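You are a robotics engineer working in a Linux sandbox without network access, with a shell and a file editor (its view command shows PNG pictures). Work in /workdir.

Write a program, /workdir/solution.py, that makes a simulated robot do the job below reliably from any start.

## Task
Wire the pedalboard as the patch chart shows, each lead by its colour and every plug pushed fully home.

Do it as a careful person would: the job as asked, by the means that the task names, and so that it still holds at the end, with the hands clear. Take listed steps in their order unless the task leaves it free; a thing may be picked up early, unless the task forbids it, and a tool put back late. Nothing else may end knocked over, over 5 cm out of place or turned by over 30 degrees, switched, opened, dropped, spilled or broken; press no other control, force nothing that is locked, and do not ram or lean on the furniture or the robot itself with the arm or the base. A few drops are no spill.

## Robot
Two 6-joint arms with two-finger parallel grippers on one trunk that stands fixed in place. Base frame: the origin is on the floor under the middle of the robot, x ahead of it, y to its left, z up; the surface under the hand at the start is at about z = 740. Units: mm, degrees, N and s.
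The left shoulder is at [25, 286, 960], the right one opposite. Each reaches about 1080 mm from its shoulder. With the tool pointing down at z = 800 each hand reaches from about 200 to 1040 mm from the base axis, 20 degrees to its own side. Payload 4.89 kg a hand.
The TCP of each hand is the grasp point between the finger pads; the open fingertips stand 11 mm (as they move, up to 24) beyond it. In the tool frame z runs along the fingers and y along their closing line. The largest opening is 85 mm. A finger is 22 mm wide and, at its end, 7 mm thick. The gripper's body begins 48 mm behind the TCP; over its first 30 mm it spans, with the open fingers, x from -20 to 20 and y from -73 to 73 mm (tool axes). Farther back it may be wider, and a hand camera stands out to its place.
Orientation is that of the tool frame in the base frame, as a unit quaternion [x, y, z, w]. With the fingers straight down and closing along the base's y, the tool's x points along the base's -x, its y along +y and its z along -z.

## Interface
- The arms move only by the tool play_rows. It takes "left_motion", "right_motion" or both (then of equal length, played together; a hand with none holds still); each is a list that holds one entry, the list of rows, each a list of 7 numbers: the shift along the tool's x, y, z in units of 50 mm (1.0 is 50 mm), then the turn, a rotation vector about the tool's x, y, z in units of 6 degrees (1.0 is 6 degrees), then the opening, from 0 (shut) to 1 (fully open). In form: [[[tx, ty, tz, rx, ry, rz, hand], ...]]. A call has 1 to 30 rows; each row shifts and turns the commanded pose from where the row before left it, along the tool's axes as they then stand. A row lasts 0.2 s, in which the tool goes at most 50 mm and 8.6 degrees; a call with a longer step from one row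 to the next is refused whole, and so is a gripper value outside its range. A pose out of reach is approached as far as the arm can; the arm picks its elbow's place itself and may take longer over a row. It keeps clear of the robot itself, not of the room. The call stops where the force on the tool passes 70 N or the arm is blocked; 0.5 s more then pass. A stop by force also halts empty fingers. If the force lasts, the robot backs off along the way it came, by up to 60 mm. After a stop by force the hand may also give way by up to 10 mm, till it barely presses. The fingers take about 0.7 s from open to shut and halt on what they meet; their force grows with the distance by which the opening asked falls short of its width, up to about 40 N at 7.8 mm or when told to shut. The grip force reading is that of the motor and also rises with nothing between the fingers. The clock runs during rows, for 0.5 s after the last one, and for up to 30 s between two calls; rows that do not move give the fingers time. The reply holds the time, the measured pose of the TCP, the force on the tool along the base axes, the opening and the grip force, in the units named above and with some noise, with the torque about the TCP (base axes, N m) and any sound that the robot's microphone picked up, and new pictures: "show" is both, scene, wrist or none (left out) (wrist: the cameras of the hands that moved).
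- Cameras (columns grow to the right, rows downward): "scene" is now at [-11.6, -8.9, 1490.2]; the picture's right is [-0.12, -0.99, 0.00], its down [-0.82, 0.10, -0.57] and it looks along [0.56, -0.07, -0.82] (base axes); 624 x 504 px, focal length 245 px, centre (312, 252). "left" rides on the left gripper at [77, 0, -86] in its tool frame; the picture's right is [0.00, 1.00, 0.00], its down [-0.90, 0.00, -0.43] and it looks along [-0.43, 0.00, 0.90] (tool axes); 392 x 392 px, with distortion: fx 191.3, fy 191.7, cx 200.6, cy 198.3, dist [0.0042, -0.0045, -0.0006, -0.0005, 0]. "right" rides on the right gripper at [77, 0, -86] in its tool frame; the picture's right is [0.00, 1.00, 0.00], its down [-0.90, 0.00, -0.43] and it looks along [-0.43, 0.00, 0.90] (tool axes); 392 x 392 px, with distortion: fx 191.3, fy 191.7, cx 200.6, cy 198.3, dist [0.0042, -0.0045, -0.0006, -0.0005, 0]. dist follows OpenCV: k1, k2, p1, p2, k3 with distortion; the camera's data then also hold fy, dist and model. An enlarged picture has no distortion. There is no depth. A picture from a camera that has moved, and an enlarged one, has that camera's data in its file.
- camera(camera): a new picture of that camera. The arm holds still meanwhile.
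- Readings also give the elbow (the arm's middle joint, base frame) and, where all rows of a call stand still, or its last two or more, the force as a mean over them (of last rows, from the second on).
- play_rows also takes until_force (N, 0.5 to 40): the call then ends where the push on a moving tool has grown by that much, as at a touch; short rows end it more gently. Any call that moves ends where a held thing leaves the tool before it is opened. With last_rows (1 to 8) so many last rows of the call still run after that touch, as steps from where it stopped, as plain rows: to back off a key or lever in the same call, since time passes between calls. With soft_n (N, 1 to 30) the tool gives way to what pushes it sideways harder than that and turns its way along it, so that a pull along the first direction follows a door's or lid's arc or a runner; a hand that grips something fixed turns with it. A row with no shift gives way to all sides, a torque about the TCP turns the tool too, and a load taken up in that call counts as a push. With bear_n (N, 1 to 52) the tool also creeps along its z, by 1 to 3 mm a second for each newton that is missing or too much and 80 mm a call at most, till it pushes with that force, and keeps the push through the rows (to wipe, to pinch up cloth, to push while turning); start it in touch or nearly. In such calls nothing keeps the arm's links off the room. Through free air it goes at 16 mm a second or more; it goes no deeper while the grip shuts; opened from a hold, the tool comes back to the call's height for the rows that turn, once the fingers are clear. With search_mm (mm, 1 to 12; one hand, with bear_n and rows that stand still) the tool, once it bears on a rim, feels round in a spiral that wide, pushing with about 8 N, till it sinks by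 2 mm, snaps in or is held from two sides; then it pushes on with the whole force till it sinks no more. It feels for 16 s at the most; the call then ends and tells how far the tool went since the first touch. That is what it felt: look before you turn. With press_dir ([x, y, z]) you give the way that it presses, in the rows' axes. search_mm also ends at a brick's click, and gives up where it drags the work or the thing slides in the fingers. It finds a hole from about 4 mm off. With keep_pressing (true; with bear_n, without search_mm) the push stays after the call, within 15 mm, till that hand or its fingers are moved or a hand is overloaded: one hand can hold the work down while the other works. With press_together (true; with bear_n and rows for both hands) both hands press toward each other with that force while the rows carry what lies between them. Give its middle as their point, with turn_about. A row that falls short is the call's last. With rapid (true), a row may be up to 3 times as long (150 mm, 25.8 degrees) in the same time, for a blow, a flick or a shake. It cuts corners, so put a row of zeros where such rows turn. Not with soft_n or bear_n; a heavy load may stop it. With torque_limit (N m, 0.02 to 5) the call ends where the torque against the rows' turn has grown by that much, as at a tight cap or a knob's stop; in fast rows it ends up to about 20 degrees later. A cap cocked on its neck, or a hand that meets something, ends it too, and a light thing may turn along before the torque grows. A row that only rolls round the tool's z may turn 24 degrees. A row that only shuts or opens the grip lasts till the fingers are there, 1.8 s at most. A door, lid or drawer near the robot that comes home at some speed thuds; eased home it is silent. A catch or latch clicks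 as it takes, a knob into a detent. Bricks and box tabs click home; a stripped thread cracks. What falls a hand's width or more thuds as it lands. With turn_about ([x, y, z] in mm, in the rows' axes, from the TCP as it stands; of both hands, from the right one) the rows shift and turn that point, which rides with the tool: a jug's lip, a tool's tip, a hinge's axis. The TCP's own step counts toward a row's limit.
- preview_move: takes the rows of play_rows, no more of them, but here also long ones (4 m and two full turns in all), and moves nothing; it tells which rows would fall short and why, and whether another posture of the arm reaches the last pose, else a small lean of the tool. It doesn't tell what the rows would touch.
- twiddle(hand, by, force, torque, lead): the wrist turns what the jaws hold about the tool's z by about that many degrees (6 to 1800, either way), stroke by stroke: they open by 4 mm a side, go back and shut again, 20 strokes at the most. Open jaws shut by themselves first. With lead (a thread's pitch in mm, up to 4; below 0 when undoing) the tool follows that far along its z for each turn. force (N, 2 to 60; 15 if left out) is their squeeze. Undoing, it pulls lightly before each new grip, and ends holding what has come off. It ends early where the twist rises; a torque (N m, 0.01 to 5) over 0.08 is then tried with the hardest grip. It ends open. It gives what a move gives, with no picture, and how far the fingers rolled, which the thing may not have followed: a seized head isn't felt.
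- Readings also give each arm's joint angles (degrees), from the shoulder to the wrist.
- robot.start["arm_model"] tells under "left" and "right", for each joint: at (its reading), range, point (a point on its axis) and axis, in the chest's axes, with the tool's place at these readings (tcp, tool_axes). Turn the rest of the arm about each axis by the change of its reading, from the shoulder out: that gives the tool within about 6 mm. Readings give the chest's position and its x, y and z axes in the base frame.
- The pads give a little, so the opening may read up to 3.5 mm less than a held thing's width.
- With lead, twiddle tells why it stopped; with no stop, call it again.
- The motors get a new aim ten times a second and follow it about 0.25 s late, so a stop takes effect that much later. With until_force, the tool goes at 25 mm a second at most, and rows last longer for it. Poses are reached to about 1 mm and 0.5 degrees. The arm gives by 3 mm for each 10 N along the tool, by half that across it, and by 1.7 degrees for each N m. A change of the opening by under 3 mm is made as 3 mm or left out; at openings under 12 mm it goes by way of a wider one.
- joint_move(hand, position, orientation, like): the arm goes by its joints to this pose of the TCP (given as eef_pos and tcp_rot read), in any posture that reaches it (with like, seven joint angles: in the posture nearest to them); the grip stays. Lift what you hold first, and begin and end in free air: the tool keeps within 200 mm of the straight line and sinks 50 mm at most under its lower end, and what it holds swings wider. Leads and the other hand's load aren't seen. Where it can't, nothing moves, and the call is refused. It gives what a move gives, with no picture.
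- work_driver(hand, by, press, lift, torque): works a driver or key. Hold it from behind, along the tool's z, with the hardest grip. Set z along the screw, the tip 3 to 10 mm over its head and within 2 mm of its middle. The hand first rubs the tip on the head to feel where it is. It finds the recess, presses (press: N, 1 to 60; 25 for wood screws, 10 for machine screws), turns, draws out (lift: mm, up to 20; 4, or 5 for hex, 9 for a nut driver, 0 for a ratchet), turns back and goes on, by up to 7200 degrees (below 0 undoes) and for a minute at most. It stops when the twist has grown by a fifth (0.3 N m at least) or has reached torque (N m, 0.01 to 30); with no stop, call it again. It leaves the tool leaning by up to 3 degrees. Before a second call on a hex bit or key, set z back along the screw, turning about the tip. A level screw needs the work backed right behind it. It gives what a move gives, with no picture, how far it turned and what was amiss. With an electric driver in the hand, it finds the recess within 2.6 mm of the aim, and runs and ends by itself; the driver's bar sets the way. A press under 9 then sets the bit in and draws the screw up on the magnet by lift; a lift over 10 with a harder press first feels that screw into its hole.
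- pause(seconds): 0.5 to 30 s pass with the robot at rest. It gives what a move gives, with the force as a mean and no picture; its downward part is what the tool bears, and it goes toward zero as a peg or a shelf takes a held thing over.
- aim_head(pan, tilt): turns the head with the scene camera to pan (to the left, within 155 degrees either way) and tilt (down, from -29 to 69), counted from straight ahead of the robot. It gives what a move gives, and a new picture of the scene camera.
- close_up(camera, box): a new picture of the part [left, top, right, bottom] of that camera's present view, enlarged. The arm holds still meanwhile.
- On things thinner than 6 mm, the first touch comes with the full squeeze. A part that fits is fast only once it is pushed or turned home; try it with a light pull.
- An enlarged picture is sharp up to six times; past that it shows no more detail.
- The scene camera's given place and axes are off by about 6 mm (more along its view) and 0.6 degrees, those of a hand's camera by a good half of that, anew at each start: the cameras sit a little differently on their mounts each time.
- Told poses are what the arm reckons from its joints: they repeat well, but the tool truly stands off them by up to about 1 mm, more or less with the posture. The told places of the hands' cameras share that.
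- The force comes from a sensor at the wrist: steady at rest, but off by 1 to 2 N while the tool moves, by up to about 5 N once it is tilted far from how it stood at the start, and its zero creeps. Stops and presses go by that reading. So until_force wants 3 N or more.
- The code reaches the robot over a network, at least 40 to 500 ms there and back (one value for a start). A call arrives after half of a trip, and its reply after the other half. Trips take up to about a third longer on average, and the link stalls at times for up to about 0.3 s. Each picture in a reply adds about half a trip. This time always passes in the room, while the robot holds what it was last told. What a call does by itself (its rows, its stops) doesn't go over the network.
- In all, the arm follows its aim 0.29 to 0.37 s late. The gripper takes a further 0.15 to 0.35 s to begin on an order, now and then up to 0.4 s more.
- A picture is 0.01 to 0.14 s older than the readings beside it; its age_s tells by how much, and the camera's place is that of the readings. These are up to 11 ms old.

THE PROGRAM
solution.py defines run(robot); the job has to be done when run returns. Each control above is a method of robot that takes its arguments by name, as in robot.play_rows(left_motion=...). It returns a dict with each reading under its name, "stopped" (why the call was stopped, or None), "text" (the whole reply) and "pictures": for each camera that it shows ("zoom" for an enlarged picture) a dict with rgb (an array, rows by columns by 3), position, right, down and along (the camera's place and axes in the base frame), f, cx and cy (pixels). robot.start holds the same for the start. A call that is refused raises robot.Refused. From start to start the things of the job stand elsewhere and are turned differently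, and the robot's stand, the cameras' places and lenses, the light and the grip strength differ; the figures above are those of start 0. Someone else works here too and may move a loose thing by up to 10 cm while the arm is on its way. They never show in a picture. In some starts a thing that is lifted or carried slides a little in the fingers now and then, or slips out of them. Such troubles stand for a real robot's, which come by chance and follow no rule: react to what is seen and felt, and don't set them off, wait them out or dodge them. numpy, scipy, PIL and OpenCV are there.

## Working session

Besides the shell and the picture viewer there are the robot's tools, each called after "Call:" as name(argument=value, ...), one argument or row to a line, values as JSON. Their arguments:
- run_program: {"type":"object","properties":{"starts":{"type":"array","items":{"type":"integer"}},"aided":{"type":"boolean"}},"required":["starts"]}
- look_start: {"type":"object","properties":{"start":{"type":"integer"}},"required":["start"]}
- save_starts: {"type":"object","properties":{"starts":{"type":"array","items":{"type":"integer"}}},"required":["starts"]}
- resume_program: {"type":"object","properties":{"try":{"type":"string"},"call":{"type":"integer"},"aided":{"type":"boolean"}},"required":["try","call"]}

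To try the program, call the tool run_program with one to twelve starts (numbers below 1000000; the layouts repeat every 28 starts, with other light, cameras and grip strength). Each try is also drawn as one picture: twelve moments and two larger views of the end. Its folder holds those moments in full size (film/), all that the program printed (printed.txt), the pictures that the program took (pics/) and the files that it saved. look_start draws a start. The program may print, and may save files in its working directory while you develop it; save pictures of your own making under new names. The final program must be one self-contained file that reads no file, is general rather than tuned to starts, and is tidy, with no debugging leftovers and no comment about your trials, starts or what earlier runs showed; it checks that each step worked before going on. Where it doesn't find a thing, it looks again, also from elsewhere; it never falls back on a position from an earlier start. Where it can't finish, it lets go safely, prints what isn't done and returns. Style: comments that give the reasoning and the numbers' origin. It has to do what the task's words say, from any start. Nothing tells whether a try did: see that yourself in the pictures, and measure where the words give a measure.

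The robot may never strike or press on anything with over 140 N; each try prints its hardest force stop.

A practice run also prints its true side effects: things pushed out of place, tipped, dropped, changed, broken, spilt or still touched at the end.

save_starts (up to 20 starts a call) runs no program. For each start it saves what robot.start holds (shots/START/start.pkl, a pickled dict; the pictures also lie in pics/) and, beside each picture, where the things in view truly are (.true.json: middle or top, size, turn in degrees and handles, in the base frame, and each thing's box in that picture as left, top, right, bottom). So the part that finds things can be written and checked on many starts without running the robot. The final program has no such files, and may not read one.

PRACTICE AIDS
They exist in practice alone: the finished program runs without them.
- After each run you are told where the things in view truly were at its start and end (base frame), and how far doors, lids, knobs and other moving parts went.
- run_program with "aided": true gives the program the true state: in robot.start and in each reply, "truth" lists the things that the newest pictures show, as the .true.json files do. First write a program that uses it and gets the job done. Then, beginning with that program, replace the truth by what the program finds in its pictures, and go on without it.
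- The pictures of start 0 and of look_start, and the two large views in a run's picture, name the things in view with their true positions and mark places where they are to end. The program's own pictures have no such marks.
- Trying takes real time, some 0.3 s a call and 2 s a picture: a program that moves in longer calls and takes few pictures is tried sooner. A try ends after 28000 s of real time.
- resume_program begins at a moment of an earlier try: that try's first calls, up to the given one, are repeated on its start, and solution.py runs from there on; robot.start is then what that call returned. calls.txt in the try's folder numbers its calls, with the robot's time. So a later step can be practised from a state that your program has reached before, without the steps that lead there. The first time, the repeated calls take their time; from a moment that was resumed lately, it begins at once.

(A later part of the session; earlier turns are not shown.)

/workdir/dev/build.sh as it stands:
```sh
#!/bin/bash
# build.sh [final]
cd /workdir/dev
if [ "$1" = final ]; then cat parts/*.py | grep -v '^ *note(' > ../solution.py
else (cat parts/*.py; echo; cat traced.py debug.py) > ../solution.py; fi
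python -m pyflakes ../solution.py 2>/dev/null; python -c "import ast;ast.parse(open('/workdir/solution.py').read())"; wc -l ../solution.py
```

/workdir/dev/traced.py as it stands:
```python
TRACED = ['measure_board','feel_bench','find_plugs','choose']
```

Call:
run_program(
  starts=[337,340,343,346,349,352,355,358],
  aided=true,
)

```text
start 337: the program ran to its end; ended at 1141 s after 356 calls; force stops 0; side effects: none; picture: runs/035_start337/film.png
truly, at the start (base frame, mm): red patch lead middle [531.0, -112.0, 743.0]; red patch plug middle [594.0, -8.0, 747.0], turned -42.0 degrees; red patch plug middle [630.0, -40.0, 747.0], turned -42.0 degrees; yellow patch lead middle [671.0, -198.0, 743.0]; yellow patch plug middle [756.0, -110.0, 747.0], turned -56.0 degrees; yellow patch plug middle [783.0, -150.0, 747.0], turned -56.0 degrees; blue patch lead middle [482.0, -31.0, 743.0]; blue patch plug middle [552.0, 68.0, 747.0], turned -47.0 degrees; blue patch plug middle [585.0, 33.0, 747.0], turned -47.0 degrees; white patch lead middle [771.0, -290.0, 743.0]; white patch plug middle [868.0, -218.0, 747.0], turned -65.0 degrees; white patch plug middle [889.0, -261.0, 747.0], turned -65.0 degrees; orange patch lead middle [621.0, -136.0, 743.0]; orange patch plug middle [688.0, -34.0, 747.0], turned -45.0 degrees; orange patch plug middle [722.0, -68.0, 747.0], turned -45.0 degrees; patch chart middle [972.0, 178.0, 963.0], turned -45.0 degrees
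truly, at the end (base frame, mm): red patch lead middle [675.0, -77.0, 763.0]; red patch plug middle [686.0, 66.0, 784.0], turned -46.0 degrees; red patch plug middle [818.0, -71.0, 784.0], turned -46.0 degrees; yellow patch lead middle [777.0, -195.0, 761.0]; yellow patch plug middle [844.0, -98.0, 784.0], turned -46.0 degrees; yellow patch plug middle [884.0, -139.0, 784.0], turned -46.0 degrees; blue patch lead middle [763.0, -151.0, 770.0]; blue patch plug middle [910.0, -166.0, 784.0], turned -48.0 degrees; blue patch plug middle [752.0, -2.0, 784.0], turned -46.0 degrees; white patch lead middle [629.0, -13.0, 771.0]; white patch plug middle [778.0, -30.0, 784.0], turned -46.0 degrees; white patch plug middle [620.0, 135.0, 784.0], turned -44.0 degrees; orange patch lead middle [597.0, -6.0, 761.0]; orange patch plug middle [646.0, 107.0, 784.0], turned -46.0 degrees; orange patch plug middle [712.0, 39.0, 784.0], turned -46.0 degrees; pedalboard middle [819.0, 36.0, 780.0], turned -46.0 degrees
All leads are plugged as the chart shows, and seen fully home.

start 340: the program ran to its end; ended at 1328 s after 386 calls; force stops 0; side effects: none; picture: runs/035_start340/film.png
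truly, at the start (base frame, mm): red patch lead middle [582.0, -85.0, 743.0]; red patch plug middle [632.0, 25.0, 747.0], turned -36.0 degrees; red patch plug middle [671.0, -3.0, 747.0], turned -36.0 degrees; yellow patch lead middle [752.0, -179.0, 743.0]; yellow patch plug middle [813.0, -74.0, 747.0], turned -42.0 degrees; yellow patch plug middle [849.0, -106.0, 747.0], turned -42.0 degrees; blue patch lead middle [543.0, -2.0, 743.0]; blue patch plug middle [586.0, 111.0, 747.0], turned -32.0 degrees; blue patch plug middle [627.0, 86.0, 747.0], turned -32.0 degrees; white patch lead middle [817.0, -296.0, 743.0]; white patch plug middle [848.0, -178.0, 747.0], turned -26.0 degrees; white patch plug middle [891.0, -200.0, 747.0], turned -26.0 degrees; orange patch lead middle [684.0, -128.0, 743.0]; orange patch plug middle [749.0, -25.0, 747.0], turned -44.0 degrees; orange patch plug middle [783.0, -58.0, 747.0], turned -44.0 degrees; pedalboard middle [844.0, 82.0, 780.0], turned -46.0 degrees
truly, at the end (base frame, mm): red patch lead middle [704.0, -30.0, 764.0]; red patch plug middle [713.0, 114.0, 784.0], turned -47.0 degrees; red patch plug middle [845.0, -22.0, 784.0], turned -46.0 degrees; yellow patch lead middle [807.0, -144.0, 762.0]; yellow patch plug middle [871.0, -49.0, 784.0], turned -46.0 degrees; yellow patch plug middle [911.0, -91.0, 784.0], turned -46.0 degrees; blue patch lead middle [792.0, -103.0, 770.0]; blue patch plug middle [937.0, -118.0, 784.0], turned -47.0 degrees; blue patch plug middle [779.0, 46.0, 784.0], turned -46.0 degrees; white patch lead middle [657.0, 36.0, 771.0]; white patch plug middle [805.0, 19.0, 784.0], turned -46.0 degrees; white patch plug middle [647.0, 183.0, 784.0], turned -46.0 degrees; orange patch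 lead middle [624.0, 41.0, 761.0]; orange patch plug middle [673.0, 156.0, 784.0], turned -46.0 degrees; orange patch plug middle [739.0, 87.0, 784.0], turned -46.0 degrees; pedalboard middle [846.0, 85.0, 780.0], turned -46.0 degrees
All leads are plugged as the chart shows, and seen fully home.

start 343: the program ran to its end; ended at 1149 s after 378 calls; force stops 0; side effects: none; picture: runs/035_start343/film.png
truly, at the start (base frame, mm): red patch lead middle [587.0, -84.0, 744.0]; red patch plug middle [631.0, 27.0, 747.0], turned -32.0 degrees; red patch plug middle [661.0, 13.0, 747.0], turned -30.0 degrees; yellow patch lead middle [727.0, -170.0, 743.0]; yellow patch plug middle [815.0, -86.0, 747.0], turned -58.0 degrees; yellow patch plug middle [841.0, -127.0, 747.0], turned -58.0 degrees; blue patch lead middle [454.0, 47.0, 743.0]; blue patch plug middle [555.0, 115.0, 747.0], turned -68.0 degrees; blue patch plug middle [574.0, 70.0, 747.0], turned -68.0 degrees; white patch lead middle [780.0, -255.0, 743.0]; white patch plug middle [880.0, -185.0, 747.0], turned -66.0 degrees; white patch plug middle [899.0, -229.0, 747.0], turned -66.0 degrees; orange patch lead middle [631.0, -112.0, 744.0]; orange patch plug middle [721.0, -30.0, 747.0], turned -56.0 degrees; orange patch plug middle [745.0, -71.0, 747.0], turned -59.0 degrees; power valve middle [970.0, -388.0, 790.0], turned -60.0 degrees
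truly, at the end (base frame, mm): red patch lead middle [725.0, -56.0, 764.0]; red patch plug middle [729.0, 87.0, 784.0], turned -43.0 degrees; red patch plug middle [868.0, -42.0, 784.0], turned -43.0 degrees; yellow patch lead middle [837.0, -172.0, 763.0]; yellow patch plug middle [895.0, -69.0, 784.0], turned -45.0 degrees; yellow patch plug middle [937.0, -107.0, 784.0], turned -43.0 degrees; blue patch lead middle [825.0, -116.0, 775.0]; blue patch plug middle [965.0, -133.0, 784.0], turned -43.0 degrees; blue patch plug middle [798.0, 22.0, 784.0], turned -43.0 degrees; white patch lead middle [681.0, 9.0, 769.0]; white patch plug middle [826.0, -3.0, 784.0], turned -44.0 degrees; white patch plug middle [660.0, 152.0, 784.0], turned -43.0 degrees; orange patch lead middle [650.0, 9.0, 760.0]; orange patch plug middle [687.0, 126.0, 784.0], turned -43.0 degrees; orange patch plug middle [757.0, 61.0, 784.0], turned -43.0 degrees; pedalboard middle [864.0, 64.0, 780.0], turned -43.0 degrees
All leads are plugged as the chart shows, and seen fully home.

start 346: the program ran to its end; ended at 1186 s after 369 calls; force stops 0; side effects: none; picture: runs/035_start346/film.png
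truly, at the start (base frame, mm): red patch lead middle [610.0, 16.0, 743.0]; red patch plug middle [686.0, 112.0, 747.0], turned -50.0 degrees; red patch plug middle [717.0, 75.0, 747.0], turned -50.0 degrees; yellow patch lead middle [865.0, -196.0, 748.0]; yellow patch plug middle [826.0, -84.0, 747.0], turned 10.0 degrees; yellow patch plug middle [860.0, -74.0, 747.0], turned 9.0 degrees; blue patch lead middle [512.0, 43.0, 743.0]; blue patch plug middle [590.0, 135.0, 747.0], turned -52.0 degrees; blue patch plug middle [620.0, 97.0, 747.0], turned -52.0 degrees; white patch lead middle [806.0, -151.0, 743.0]; white patch plug middle [932.0, -131.0, 747.0], turned -89.0 degrees; white patch plug middle [916.0, -180.0, 747.0], turned -86.0 degrees; orange patch lead middle [709.0, -69.0, 743.0]; orange patch plug middle [778.0, 31.0, 747.0], turned -46.0 degrees; orange patch plug middle [811.0, -3.0, 747.0], turned -46.0 degrees; pedalboard middle [859.0, 145.0, 780.0], turned -47.0 degrees
truly, at the end (base frame, mm): red patch lead middle [723.0, 39.0, 762.0]; red patch plug middle [734.0, 182.0, 784.0], turned -46.0 degrees; red patch plug middle [865.0, 45.0, 784.0], turned -47.0 degrees; yellow patch lead middle [825.0, -80.0, 761.0]; yellow patch plug middle [892.0, 17.0, 784.0], turned -46.0 degrees; yellow patch plug middle [931.0, -24.0, 784.0], turned -46.0 degrees; blue patch lead middle [811.0, -37.0, 770.0]; blue patch plug middle [957.0, -51.0, 784.0], turned -48.0 degrees; blue patch plug middle [800.0, 113.0, 784.0], turned -46.0 degrees; white patch lead middle [677.0, 103.0, 771.0]; white patch plug middle [826.0, 86.0, 784.0], turned -47.0 degrees; white patch plug middle [669.0, 251.0, 784.0], turned -46.0 degrees; orange patch lead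 middle [646.0, 109.0, 761.0]; orange patch plug middle [695.0, 223.0, 784.0], turned -46.0 degrees; orange patch plug middle [760.0, 155.0, 784.0], turned -46.0 degrees; pedalboard middle [867.0, 152.0, 780.0], turned -46.0 degrees
All leads are plugged as the chart shows, and seen fully home.

start 349: the program ran to its end; ended at 1272 s after 404 calls; force stops 0; side effects: none; picture: runs/035_start349/film.png
truly, at the start (base frame, mm): red patch lead middle [579.0, -81.0, 743.0]; red patch plug middle [659.0, 10.0, 747.0], turned -53.0 degrees; red patch plug middle [688.0, -28.0, 747.0], turned -53.0 degrees; yellow patch lead middle [704.0, -242.0, 743.0]; yellow patch plug middle [782.0, -149.0, 747.0], turned -52.0 degrees; yellow patch plug middle [812.0, -187.0, 747.0], turned -52.0 degrees; blue patch lead middle [492.0, -1.0, 743.0]; blue patch plug middle [565.0, 96.0, 747.0], turned -48.0 degrees; blue patch plug middle [597.0, 60.0, 747.0], turned -48.0 degrees; white patch lead middle [752.0, -320.0, 743.0]; white patch plug middle [843.0, -238.0, 747.0], turned -59.0 degrees; white patch plug middle [867.0, -280.0, 747.0], turned -59.0 degrees; orange patch lead middle [643.0, -132.0, 743.0]; orange patch plug middle [732.0, -49.0, 747.0], turned -59.0 degrees; orange patch plug middle [757.0, -90.0, 747.0], turned -59.0 degrees
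truly, at the end (base frame, mm): red patch lead middle [693.0, -78.0, 763.0]; red patch plug middle [699.0, 65.0, 784.0], turned -44.0 degrees; red patch plug middle [835.0, -67.0, 784.0], turned -44.0 degrees; yellow patch lead middle [803.0, -196.0, 761.0]; yellow patch plug middle [862.0, -93.0, 784.0], turned -44.0 degrees; yellow patch plug middle [903.0, -133.0, 784.0], turned -44.0 degrees; blue patch lead middle [785.0, -151.0, 773.0]; blue patch plug middle [931.0, -159.0, 784.0], turned -47.0 degrees; blue patch plug middle [767.0, -1.0, 784.0], turned -44.0 degrees; white patch lead middle [647.0, -14.0, 772.0]; white patch plug middle [794.0, -27.0, 784.0], turned -44.0 degrees; white patch plug middle [630.0, 131.0, 784.0], turned -44.0 degrees; orange patch lead middle [612.0, -11.0, 761.0]; orange patch plug middle [658.0, 105.0, 784.0], turned -44.0 degrees; orange patch plug middle [726.0, 39.0, 784.0], turned -44.0 degrees; pedalboard middle [833.0, 40.0, 780.0], turned -44.0 degrees
All leads are plugged as the chart shows, and seen fully home.

start 352: the program ran to its end; ended at 1318 s after 382 calls; force stops 0; side effects: none; picture: runs/035_start352/film.png
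truly, at the start (base frame, mm): red patch lead middle [618.0, -130.0, 743.0]; red patch plug middle [678.0, -24.0, 747.0], turned -40.0 degrees; red patch plug middle [714.0, -55.0, 747.0], turned -40.0 degrees; yellow patch lead middle [733.0, -243.0, 743.0]; yellow patch plug middle [806.0, -146.0, 747.0], turned -49.0 degrees; yellow patch plug middle [838.0, -182.0, 747.0], turned -49.0 degrees; blue patch lead middle [492.0, -14.0, 743.0]; blue patch plug middle [562.0, 85.0, 747.0], turned -47.0 degrees; blue patch plug middle [595.0, 50.0, 747.0], turned -47.0 degrees; white patch lead middle [774.0, -350.0, 743.0]; white patch plug middle [838.0, -247.0, 747.0], turned -43.0 degrees; white patch plug middle [873.0, -279.0, 747.0], turned -43.0 degrees; orange patch lead middle [663.0, -177.0, 743.0]; orange patch plug middle [737.0, -81.0, 747.0], turned -50.0 degrees; orange patch plug middle [768.0, -118.0, 747.0], turned -50.0 degrees; pedalboard middle [848.0, 13.0, 780.0], turned -43.0 degrees
truly, at the end (base frame, mm): red patch lead middle [710.0, -106.0, 763.0]; red patch plug middle [714.0, 37.0, 784.0], turned -43.0 degrees; red patch plug middle [852.0, -93.0, 784.0], turned -43.0 degrees; yellow patch lead middle [817.0, -218.0, 762.0]; yellow patch plug middle [880.0, -119.0, 784.0], turned -43.0 degrees; yellow patch plug middle [922.0, -158.0, 784.0], turned -43.0 degrees; blue patch lead middle [801.0, -178.0, 775.0]; blue patch plug middle [950.0, -184.0, 784.0], turned -40.0 degrees; blue patch plug middle [783.0, -28.0, 784.0], turned -43.0 degrees; white patch lead middle [671.0, -37.0, 773.0]; white patch plug middle [811.0, -54.0, 784.0], turned -43.0 degrees; white patch plug middle [644.0, 101.0, 784.0], turned -43.0 degrees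; orange patch lead middle [631.0, -43.0, 761.0]; orange patch plug middle [672.0, 75.0, 784.0], turned -43.0 degrees; orange patch plug middle [741.0, 11.0, 784.0], turned -43.0 degrees; pedalboard middle [848.0, 14.0, 780.0], turned -43.0 degrees
All leads are plugged as the chart shows, and seen fully home.

start 355: the program ran to its end; ended at 1161 s after 368 calls; force stops 0; side effects: none; picture: runs/035_start355/film.png
truly, at the start (base frame, mm): red patch lead middle [568.0, -36.0, 743.0]; red patch plug middle [630.0, 69.0, 747.0], turned -42.0 degrees; red patch plug middle [666.0, 37.0, 747.0], turned -42.0 degrees; yellow patch lead middle [703.0, -156.0, 743.0]; yellow patch plug middle [753.0, -46.0, 747.0], turned -36.0 degrees; yellow patch plug middle [792.0, -74.0, 747.0], turned -36.0 degrees; blue patch lead middle [461.0, 58.0, 743.0]; blue patch plug middle [515.0, 166.0, 747.0], turned -38.0 degrees; blue patch plug middle [553.0, 137.0, 747.0], turned -38.0 degrees; white patch lead middle [784.0, -241.0, 743.0]; white patch plug middle [863.0, -148.0, 747.0], turned -52.0 degrees; white patch plug middle [892.0, -186.0, 747.0], turned -52.0 degrees; orange patch lead middle [640.0, -67.0, 743.0]; orange patch plug middle [707.0, 34.0, 747.0], turned -45.0 degrees; orange patch plug middle [741.0, 0.0, 747.0], turned -45.0 degrees; pedalboard middle [812.0, 125.0, 780.0], turned -47.0 degrees
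truly, at the end (base frame, mm): red patch lead middle [668.0, 20.0, 763.0]; red patch plug middle [683.0, 162.0, 784.0], turned -48.0 degrees; red patch plug middle [810.0, 21.0, 784.0], turned -48.0 degrees; yellow patch lead middle [766.0, -102.0, 761.0]; yellow patch plug middle [836.0, -7.0, 784.0], turned -48.0 degrees; yellow patch plug middle [874.0, -49.0, 784.0], turned -48.0 degrees; blue patch lead middle [755.0, -58.0, 771.0]; blue patch plug middle [899.0, -77.0, 784.0], turned -49.0 degrees; blue patch plug middle [747.0, 92.0, 784.0], turned -48.0 degrees; white patch lead middle [624.0, 86.0, 771.0]; white patch plug middle [772.0, 64.0, 784.0], turned -48.0 degrees; white patch plug middle [619.0, 233.0, 784.0], turned -46.0 degrees; orange patch lead middle [592.0, 92.0, 761.0]; orange patch plug middle [645.0, 205.0, 784.0], turned -48.0 degrees; orange patch plug middle [708.0, 134.0, 784.0], turned -48.0 degrees; pedalboard middle [815.0, 128.0, 780.0], turned -48.0 degrees
All leads are plugged as the chart shows, and seen fully home.

start 358: the program ran to its end; ended at 1220 s after 389 calls; force stops 0; side effects: none; picture: runs/035_start358/film.png
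truly, at the start (base frame, mm): red patch lead middle [594.0, -167.0, 747.0]; red patch plug middle [636.0, -56.0, 747.0], turned 164.0 degrees; red patch plug middle [675.0, -85.0, 748.0], turned 129.0 degrees; yellow patch lead middle [733.0, -350.0, 749.0]; yellow patch plug middle [772.0, -239.0, 747.0], turned 164.0 degrees; yellow patch plug middle [795.0, -252.0, 748.0], turned 140.0 degrees; blue patch lead middle [499.0, -123.0, 743.0]; blue patch plug middle [517.0, -3.0, 747.0], turned -20.0 degrees; blue patch plug middle [551.0, -16.0, 747.0], turned -15.0 degrees; white patch lead middle [722.0, -329.0, 746.0]; white patch plug middle [827.0, -286.0, 749.0], turned 121.0 degrees; white patch plug middle [842.0, -310.0, 747.0], turned 95.0 degrees; orange patch lead middle [608.0, -222.0, 743.0]; orange patch plug middle [677.0, -122.0, 747.0], turned -47.0 degrees; orange patch plug middle [710.0, -157.0, 747.0], turned -47.0 degrees; patch chart middle [961.0, 112.0, 963.0], turned -45.0 degrees
truly, at the end (base frame, mm): red patch lead middle [688.0, -127.0, 768.0]; red patch plug middle [690.0, 3.0, 784.0], turned 133.0 degrees; red patch plug middle [819.0, -136.0, 784.0], turned 132.0 degrees; yellow patch lead middle [770.0, -233.0, 764.0]; yellow patch plug middle [845.0, -164.0, 784.0], turned 133.0 degrees; yellow patch plug middle [884.0, -206.0, 784.0], turned 133.0 degrees; blue patch lead middle [764.0, -215.0, 778.0]; blue patch plug middle [910.0, -234.0, 784.0], turned -47.0 degrees; blue patch plug middle [755.0, -66.0, 784.0], turned -47.0 degrees; white patch lead middle [629.0, -80.0, 767.0]; white patch plug middle [626.0, 73.0, 784.0], turned -47.0 degrees; white patch plug middle [781.0, -94.0, 784.0], turned -47.0 degrees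; orange patch lead middle [600.0, -69.0, 761.0]; orange patch plug middle [652.0, 45.0, 784.0], turned -47.0 degrees; orange patch plug middle [716.0, -25.0, 784.0], turned -47.0 degrees; pedalboard middle [823.0, -29.0, 780.0], turned -47.0 degrees
All leads are plugged as the chart shows, and seen fully home.
```

```bash
cd /workdir/dev && cat odd.py; python odd.py 035 | cut -c1-200 | head -80; grep -h 'find_plugs' runs/035_start337/log.txt | cut -c1-110 | head -30; ./build.sh; cat inject.txt >> ../solution.py
```

```text
# odd.py RUN : only the irregular steps
import subprocess,sys,re
for l in subprocess.run(['python','res.py']+sys.argv[1:],capture_output=True,text=True).stdout.split('\n'):
    if l.startswith('=='): print(l); continue
    if 'measure_board' in l and len(l)<30: continue
    if 'check' in l:
        v=[abs(float(x)) for x in re.search(r'\((.*?)\)',l)[1].split()]
        print(l[:150] if max(v)>.7 else '',end='\n' if max(v)>.7 else ''); continue
    l=re.sub(r'<search (\S+?)>',r'search\1',l)
    if re.search(r'<|mv|None|p38|nograsp|Trace|Error',l): print(re.sub(r' h\[[^\]]*\]','',re.sub(r'Grasp\(.*?>','>',l))[:260])
== 035_start337
#34 yellow@[107. -92.]/-11/1.03 8 | L0 r5.0 j(-0.9,-0.1) p33S d29.2 F13.0 <press 8 [12.2  1.   0.2]> <lay anew 8> j(-1.2,0.3) p33S d29.7 F15.2
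#96 orange@[-40. -80.]/1/0.98 1 | L0 r5.0 j(-0.8,0.7) p33S d28.9 F13.1 <press 1 [12.5  0.4 -0. ]> <lay anew 1> j(-0.4,0.3) p33S d29.3 F20.6
#155 red@[ -76. -127.]/4/1.18 6 | L0 r5.0 E cov j(-0.8,-0.2) p33S d29.1 F10.8 <press 6 [12.2  1.2  0.5]> <lay anew 6> j(-1.3,-0.1) p33S d28.9 F13.8
#220 blue@[-160. -108.]/1/1.09 4 <closer blue@[-160. -108.]/1/1.09 blue@[-160. -106.]/2/0.85 gone False> | L0 r5.0 E cov j(-0.9,0.3) p33S d28.9 F14.2 <press 4 [11.8  0.9  3.7]> <lay anew 4> j(-1.0,-0.
#286 white@[216. -77.]/-21/1.10 5 | L0 r5.0 E j(-0.5,0.4) p13! d2.7 F-0.3 p33S d28.8 F16.8 <press 5 [12.2  0.   0.2]> <lay anew 5> j(-0.4,-0.2) p33S d29.0 F11.2
#327 white@[ -98. -194.]/105/1.01 0 | L0 r5.0 E j(-0.9,0.2) p13! d9.8 F-1.8 p33! d18.3 F-2.1 p38S d30.6 F21.6
== 035_start340
#34 yellow@[139. -65.]/4/0.86 8 | L2 r5.0 j(-0.1,1.6) p33S d28.8 F11.2 <press 8 [13.2 -0.   0.5]> <lay anew 8> j(-0.1,1.6) p33S d28.5 F12.0
#79 yellow@[  17. -208.]/83/1.01 7 | L0 r-2.9 cov <drag yellow@[  20. -206.]/80/1.04 69.0 >
#120 orange@[  8. -92.]/3/0.99 1 | L0 r5.0 j(-0.5,1.5) p13! d4.6 F-0.3 p33S d28.7 F15.6 <press 1 [12.6  0.2  0. ]> <lay anew 1> j(-0.2,1.4) p13! d2.7 F-0.6 p33S d28.4 F17.8
#184 red@[ -59. -121.]/8/1.18 6 | L0 r5.0 E j(-0.5,1.1) p33S d28.3 F21.5 <press 6 [13.   0.   1.2]> <lay anew 6> j(-0.2,1.2) p33S d28.5 F12.7
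#224 red@[ -76. -213.]/89/1.17 2 | L0 r5.0 E cov dip8.0 j(-0.4,1.4) p33! d19.4 F-3.8 p38S d30.5 F20.1
#250 blue@[-151.  -92.]/15/0.98 4 | L0 r5.0 E cov j(-0.3,1.4) p13! d0.6 F0.1 p33S d28.9 F14.9 <press 4 [12.7  0.1  3.7]> <lay anew 4> j(-0.2,1.1) p33S d28.9 F17.8
#313 white@[ 197. -117.]/15/0.93 5 | L0 r5.0 E cov j(0.0,1.2) p33S d28.7 F14.1 <press 5 [12.6  0.1  0.4]> <lay anew 5> j(0.0,0.9) p33S d28.4 F14.3
== 035_start343
#34 yellow@[112. -91.]/-16/1.04 8 | L8 r5.0 j(-1.0,1.9) p33S d28.9 F15.4 <press 8 [12.9 -0.   0.6]> <lay anew 8> j(-0.1,2.1) p33S d28.8 F14.9
#97 orange@[ -42. -103.]/-14/1.11 1 | L0 r5.0 E dip-4.9 j(-0.6,1.1) p33S d28.9 F18.0 <press 1 [12.9  0.5  0.1]> <lay anew 1> j(-0.3,2.0) p33 d27.2 F16.2 p38S d29.5 F24.3
#141 orange@[ -14. -205.]/-84/1.04 3 | L0 r-2.6 cov <drag orange@[ -12. -204.]/-88/1.10 69.0 >
#182 red@[-121. -124.]/77/1.10 2 | L0 r5.0 cov j(-0.6,1.7) p13! d0.5 F0.7 p33S d28.4 F16.9 <press 2 [12.7  0.7  0.6]> <lay anew 2> j(-0.4,2.0) p33S d28.6 F19.2
#246 white@[ 179. -106.]/-22/0.97 5 | L0 r5.0 E cov j(-0.9,1.5) p33S d28.5 F17.7 <press 5 [13.   0.6  0.3]> <lay anew 5> j(-0.6,1.4) p33S d29.0 F13.0
#310 blue@[-221. -131.]/-27/1.05 4 | L0 r5.0 E j(-0.1,2.3) p13! d0.5 F-0.3 p33S d28.4 F14.3 <press 4 [12.5  0.5  3.8]> <lay anew 4> dip-2.1 j(-0.4,1.6) p33S d28.9 F17.5
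== 035_start346
#34 yellow@[171. -83.]/55/0.91 8 | L10 r5.0 dip2.1 j(0.1,2.1) p13! d10.7 F1.2 p33 d28.6 F15.9 p38S d34.3 F12.0 mv[1.7, 3.5, 0.9] <press 8 [11.8  0.2  0.7]> <lay anew 8> dip2.4 j(0.2,2.8) p33S d28.8 F1
#100 orange@[ 29. -87.]/16/0.97 1 | L0 r5.0 j(0.5,2.1) p13! d-0.0 F0.6 p13! d3.9 F-0.1 p33S d28.6 F13.9 <press 1 [13.2  0.1  0.3]> <lay anew 1> dip-2.9 j(0.1,2.0) p33 d29.3 F10.3 p38S d33.0 F14.4 mv[-
#166 red@[-47. -96.]/-3/1.13 6 | L5 r5.0 E j(0.5,2.0) p13! d3.7 F-1.1 p13! d4.5 F0.1 p33S d28.3 F19.2 <press 6 [12.5  0.1  0.7]> <lay anew 6> j(-0.1,2.2) p13! d-0.2 F0.5 p33S d28.1 F19.3
#234 blue@[-131. -152.]/-5/1.06 4 | L0 r5.0 j(0.7,1.5) p13! d2.1 F0.2 p33S d29.0 F15.6 <press 4 [13.3 -0.3  3.4]> <lay anew 4> j(0.2,2.0) p33S d28.9 F15.4
#294 white@[245. -81.]/-44/1.10 5 | L2 r5.0 dip-2.6 j(0.6,2.0) p33S d28.1 F23.1 <press 5 [13.3  0.   0.2]> <lay anew 5> dip-3.1 j(0.0,1.9) p13! d7.1 F-0.3 p33S d28.6 F14.9
== 035_start349
#34 yellow@[ 144. -106.]/-9/1.03 8 | L0 r5.0 j(-0.5,1.9) p13! d4.4 F-0.1 p33S d28.5 F18.8 <press 8 [12.9  0.   0.6]> <lay anew 8> j(-0.0,1.9) p13! d-0.0 F0.4 p33S d29.0 F15.2
#79 yellow@[  20. -210.]/87/1.06 7 | L0 r-2.6 cov <drag yellow@[  18. -209.]/90/1.05 39.0 >
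#123 orange@[-11. -64.]/-15/0.99 1 | L0 r5.0 j(-0.4,0.6) p13! d-0.3 F-0.1 p33!S d29.8 F-1.1 <press 1 [11.7  0.2  0.2]> <lay anew 1> j(-0.5,1.0) p13! d0.9 F-0.1 p33S d28.1 F15.2
#186 red@[-56. -82.]/-9/1.14 6 | L0 r5.0 E j(-0.0,1.1) p13! d0.0 F0.4 p33S d27.9 F18.8 <press 6 [13.1  0.1  1. ]> <lay anew 6> j(-0.1,1.9) p13! d-0.0 F-0.4 p33S d27.7 F17.7
#253 blue@[-184.  -84.]/2/0.89 4 | L0 r5.0 E cov j(-0.1,1.3) p13! d6.6 F0.4 p33S d28.5 F18.9 <press 4 [12.8  0.4  3.8]> <lay anew 4> j(-0.4,1.5) p13! d-0.4 F1.0 p33S d27.9 F19.8
#317 white@[ 201. -124.]/-16/1.13 5 | L0 r5.0 E j(-0.2,1.7) p13! d-0.7 F1.0 p13! d-0.5 F0.6 p13! d-0.3 F1.6 search12.7 p33 d27.3 F22.7 p38! d29.7 F-2.4 mv[0.9, 3.0, 0.3] <press 5 [11.2  0.7 -0.2]> p33
== 035_start352
#34 yellow@[125. -85.]/-7/0.94 8 | L0 r5.0 j(-0.6,0.9) p33S d28.9 F16.6 <press 8 [12.7 -0.3  0.5]> <lay anew 8> j(-0.2,0.9) p33S d28.5 F18.5
#77 yellow@[  31. -217.]/82/0.97 7 | L0 r-2.7 cov <drag yellow@[  27. -214.]/89/0.99 39.0 >
#123 orange@[-18. -81.]/-6/0.92 1 | L0 r5.0 j(-0.2,1.6) p13! d0.5 F0.5 p33S d28.7 F14.9 <press 1 [12.7 -0.  -0. ]> <lay anew 1> j(-0.1,1.1) p33S d29.4 F12.6
#183 red@[-51. -78.]/4/1.03 6 | L0 r5.0 E j(-0.3,0.9) p13! d11.5 F-2.5 p33S d28.8 F14.2 <press 6 [12.8 -0.3  1.5]> <lay anew 6> j(-0.3,1.2) p33S d28.4 F12.8
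#246 white@[ 170. -133.]/0/0.97 5 | L0 r5.0 E cov j(-0.2,1.0) p13! d5.8 F0.0 p33S d28.6 F14.9 <press 5 [13.1  0.2  0.3]> <lay anew 5> j(-0.3,1.1) p33S d29.0 F12.4
#311 blue@[-210.  -83.]/-3/1.01 4 | L0 r5.0 E cov j(-0.2,1.1) p33S d28.5 F17.5 <press 4 [12.8  0.4  3.4]> <lay anew 4> dip-2.9 j(-0.6,1.1) p33S d28.9 F11.0
== 035_start355
#34 yellow@[135. -88.]/10/1.02 8 | L0 r5.0 j(0.2,0.5) p33S d28.8 F14.1 <press 8 [12.1 -0.2  0.3]> <lay anew 8> j(0.0,0.5) p33S d29.1 F17.1
#73 yellow@[  42. -203.]/77/1.02 7 | L0 r-1.8 cov dip3.7 j(0.1,1.0) p33 d30.0 F8.8 p38S d31.6 F19.3
#101 orange@[ -4. -77.]/3/1.06 1 | L0 r5.0 j(0.1,0.4) p33S d29.1 F14.2 <press 1 [12.  -0.1  0.2]> <lay anew 1> j(-0.0,0.3) p33S d28.5 F16.9
#160 red@[ -37. -107.]/5/1.19 6 | L0 r5.0 j(-0.0,0.2) p33S d28.8 F21.8 <press 6 [12.1 -0.3  0.9]> <lay anew 6> j(0.3,0.7) p33S d28.9 F15.8
#199 red@[ -92. -188.]/70/1.10 2 | L0 r5.0 E cov dip-2.1 j(0.3,0.7) p13! d0.7 F-0.1 p33! d29.1 F-0.4 p38 d33.0 F18.2 mv[-1.8, 3.8, -1.0] <press 2 [10.5 -0.6  0.2]> p33S d29.1 F14.8
#239 blue@[-180. -127.]/10/1.14 4 | L0 r5.0 E j(0.4,0.1) p33S d28.7 F18.0 <press 4 [12.6 -0.6  3.6]> <lay anew 4> j(0.4,0.7) p33S d29.1 F17.6
#299 white@[239. -86.]/-5/1.08 5 | L0 r5.0 j(0.0,0.6) p33S d28.9 F14.5 <press 5 [11.9 -0.2  0.1]> <lay anew 5> j(0.4,0.1) p33S d28.9 F17.1
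== 035_start358
#34 yellow@[ 143. -109.]/2/0.88 8 | L0 r-1.0 dip-2.8 j(-1.5,0.1) p33S d29.0 F15.6 <press 8 [11.4  1.3  0.7]> <lay anew 8> j(-1.3,-0.1) p33S d29.3 F11.4
#110 orange@[ -32. -107.]/0/1.04 1 | L0 r4.9 j(-1.8,0.7) p13! d4.1 F-0.4 p33S d29.2 F14.7 <press 1 [12.4  1.2 -0.3]> <lay anew 1> j(-1.4,0.5) p13! d2.8 F-0.2 p33S d29.1 F13.4
#181 red@[-61. -92.]/-21/1.16 6 | L0 r5.0 E j(-1.7,0.2) p33S d29.4 F14.9 <press 6 [12.3  1.3  1.2]> <lay anew 6> j(-1.4,-0.1) p33S d29.0 F19.0
#250 white@[  84. -147.]/-41/1.02 5 | L0 r-1.6 E cov <snag> <give way 1.0 4.1> j(-1.6,0.3) p13! d2.1 F-0.6 p33S d29.4 F14.0 <press 5 [12.4  1.3  0.2]> <lay anew 5> j(-1.7,0.1) p33S d29.2 F17.0
#320 blue@[-192. -126.]/27/1.00 4 | L0 r5.0 E j(-1.5,0.6) p33S d29.3 F9.2 <press 4 [12.2  1.6  3.1]> <lay anew 4> j(-1.5,0.4) p33S d29.5 F15.9
#389 check -0.2 (-0.1 -0.0 0.1 0.9 0.0 -0.0 -0.0 0.3 0.1 -0.1) <All leads are plugged as the chart shows, and seen fully home.> <cpu 18.1>  t= 1218.9
  56.2 #34 find_plugs -> (red@[ -76. -126.]/4/1.20 red@[-124. -129.]/4/1.19 white@[261. -92.]/-19/1.17 white@[
 199.5 #73 find_plugs -> (red@[ -76. -127.]/4/1.18 red@[-124. -130.]/5/1.18 white@[261. -92.]/-18/1.17 white@[
 263.0 #96 find_plugs -> (red@[ -76. -127.]/4/1.18 red@[-124. -129.]/5/1.18 white@[261. -92.]/-19/1.15 white@[
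 415.1 #135 find_plugs -> (red@[ -76. -127.]/4/1.19 red@[-124. -130.]/5/1.16 white@[261. -92.]/-19/1.15 white@
 474.4 #155 find_plugs -> (red@[ -76. -127.]/4/1.18 blue@[-160. -108.]/1/1.17 red@[-123. -130.]/5/1.14 white@[
 626.9 #197 find_plugs -> (red@[ -86. -197.]/81/1.19 white@[261. -91.]/-19/1.17 white@[216. -76.]/-19/1.12 blu
 690.7 #220 find_plugs -> (white@[261. -92.]/-19/1.16 white@[215. -77.]/-19/1.13 blue@[-160. -108.]/1/1.09 blu
 845.6 #264 find_plugs -> (white@[261. -92.]/-19/1.16 blue@[  98. -210.]/-114/1.16 white@[216. -76.]/-20/1.09)
 913.0 #286 find_plugs -> (white@[261. -92.]/-18/1.14 white@[216. -77.]/-21/1.10)
1066.5 #327 find_plugs -> (white@[ -98. -194.]/105/1.01)
1683 ../solution.py
```

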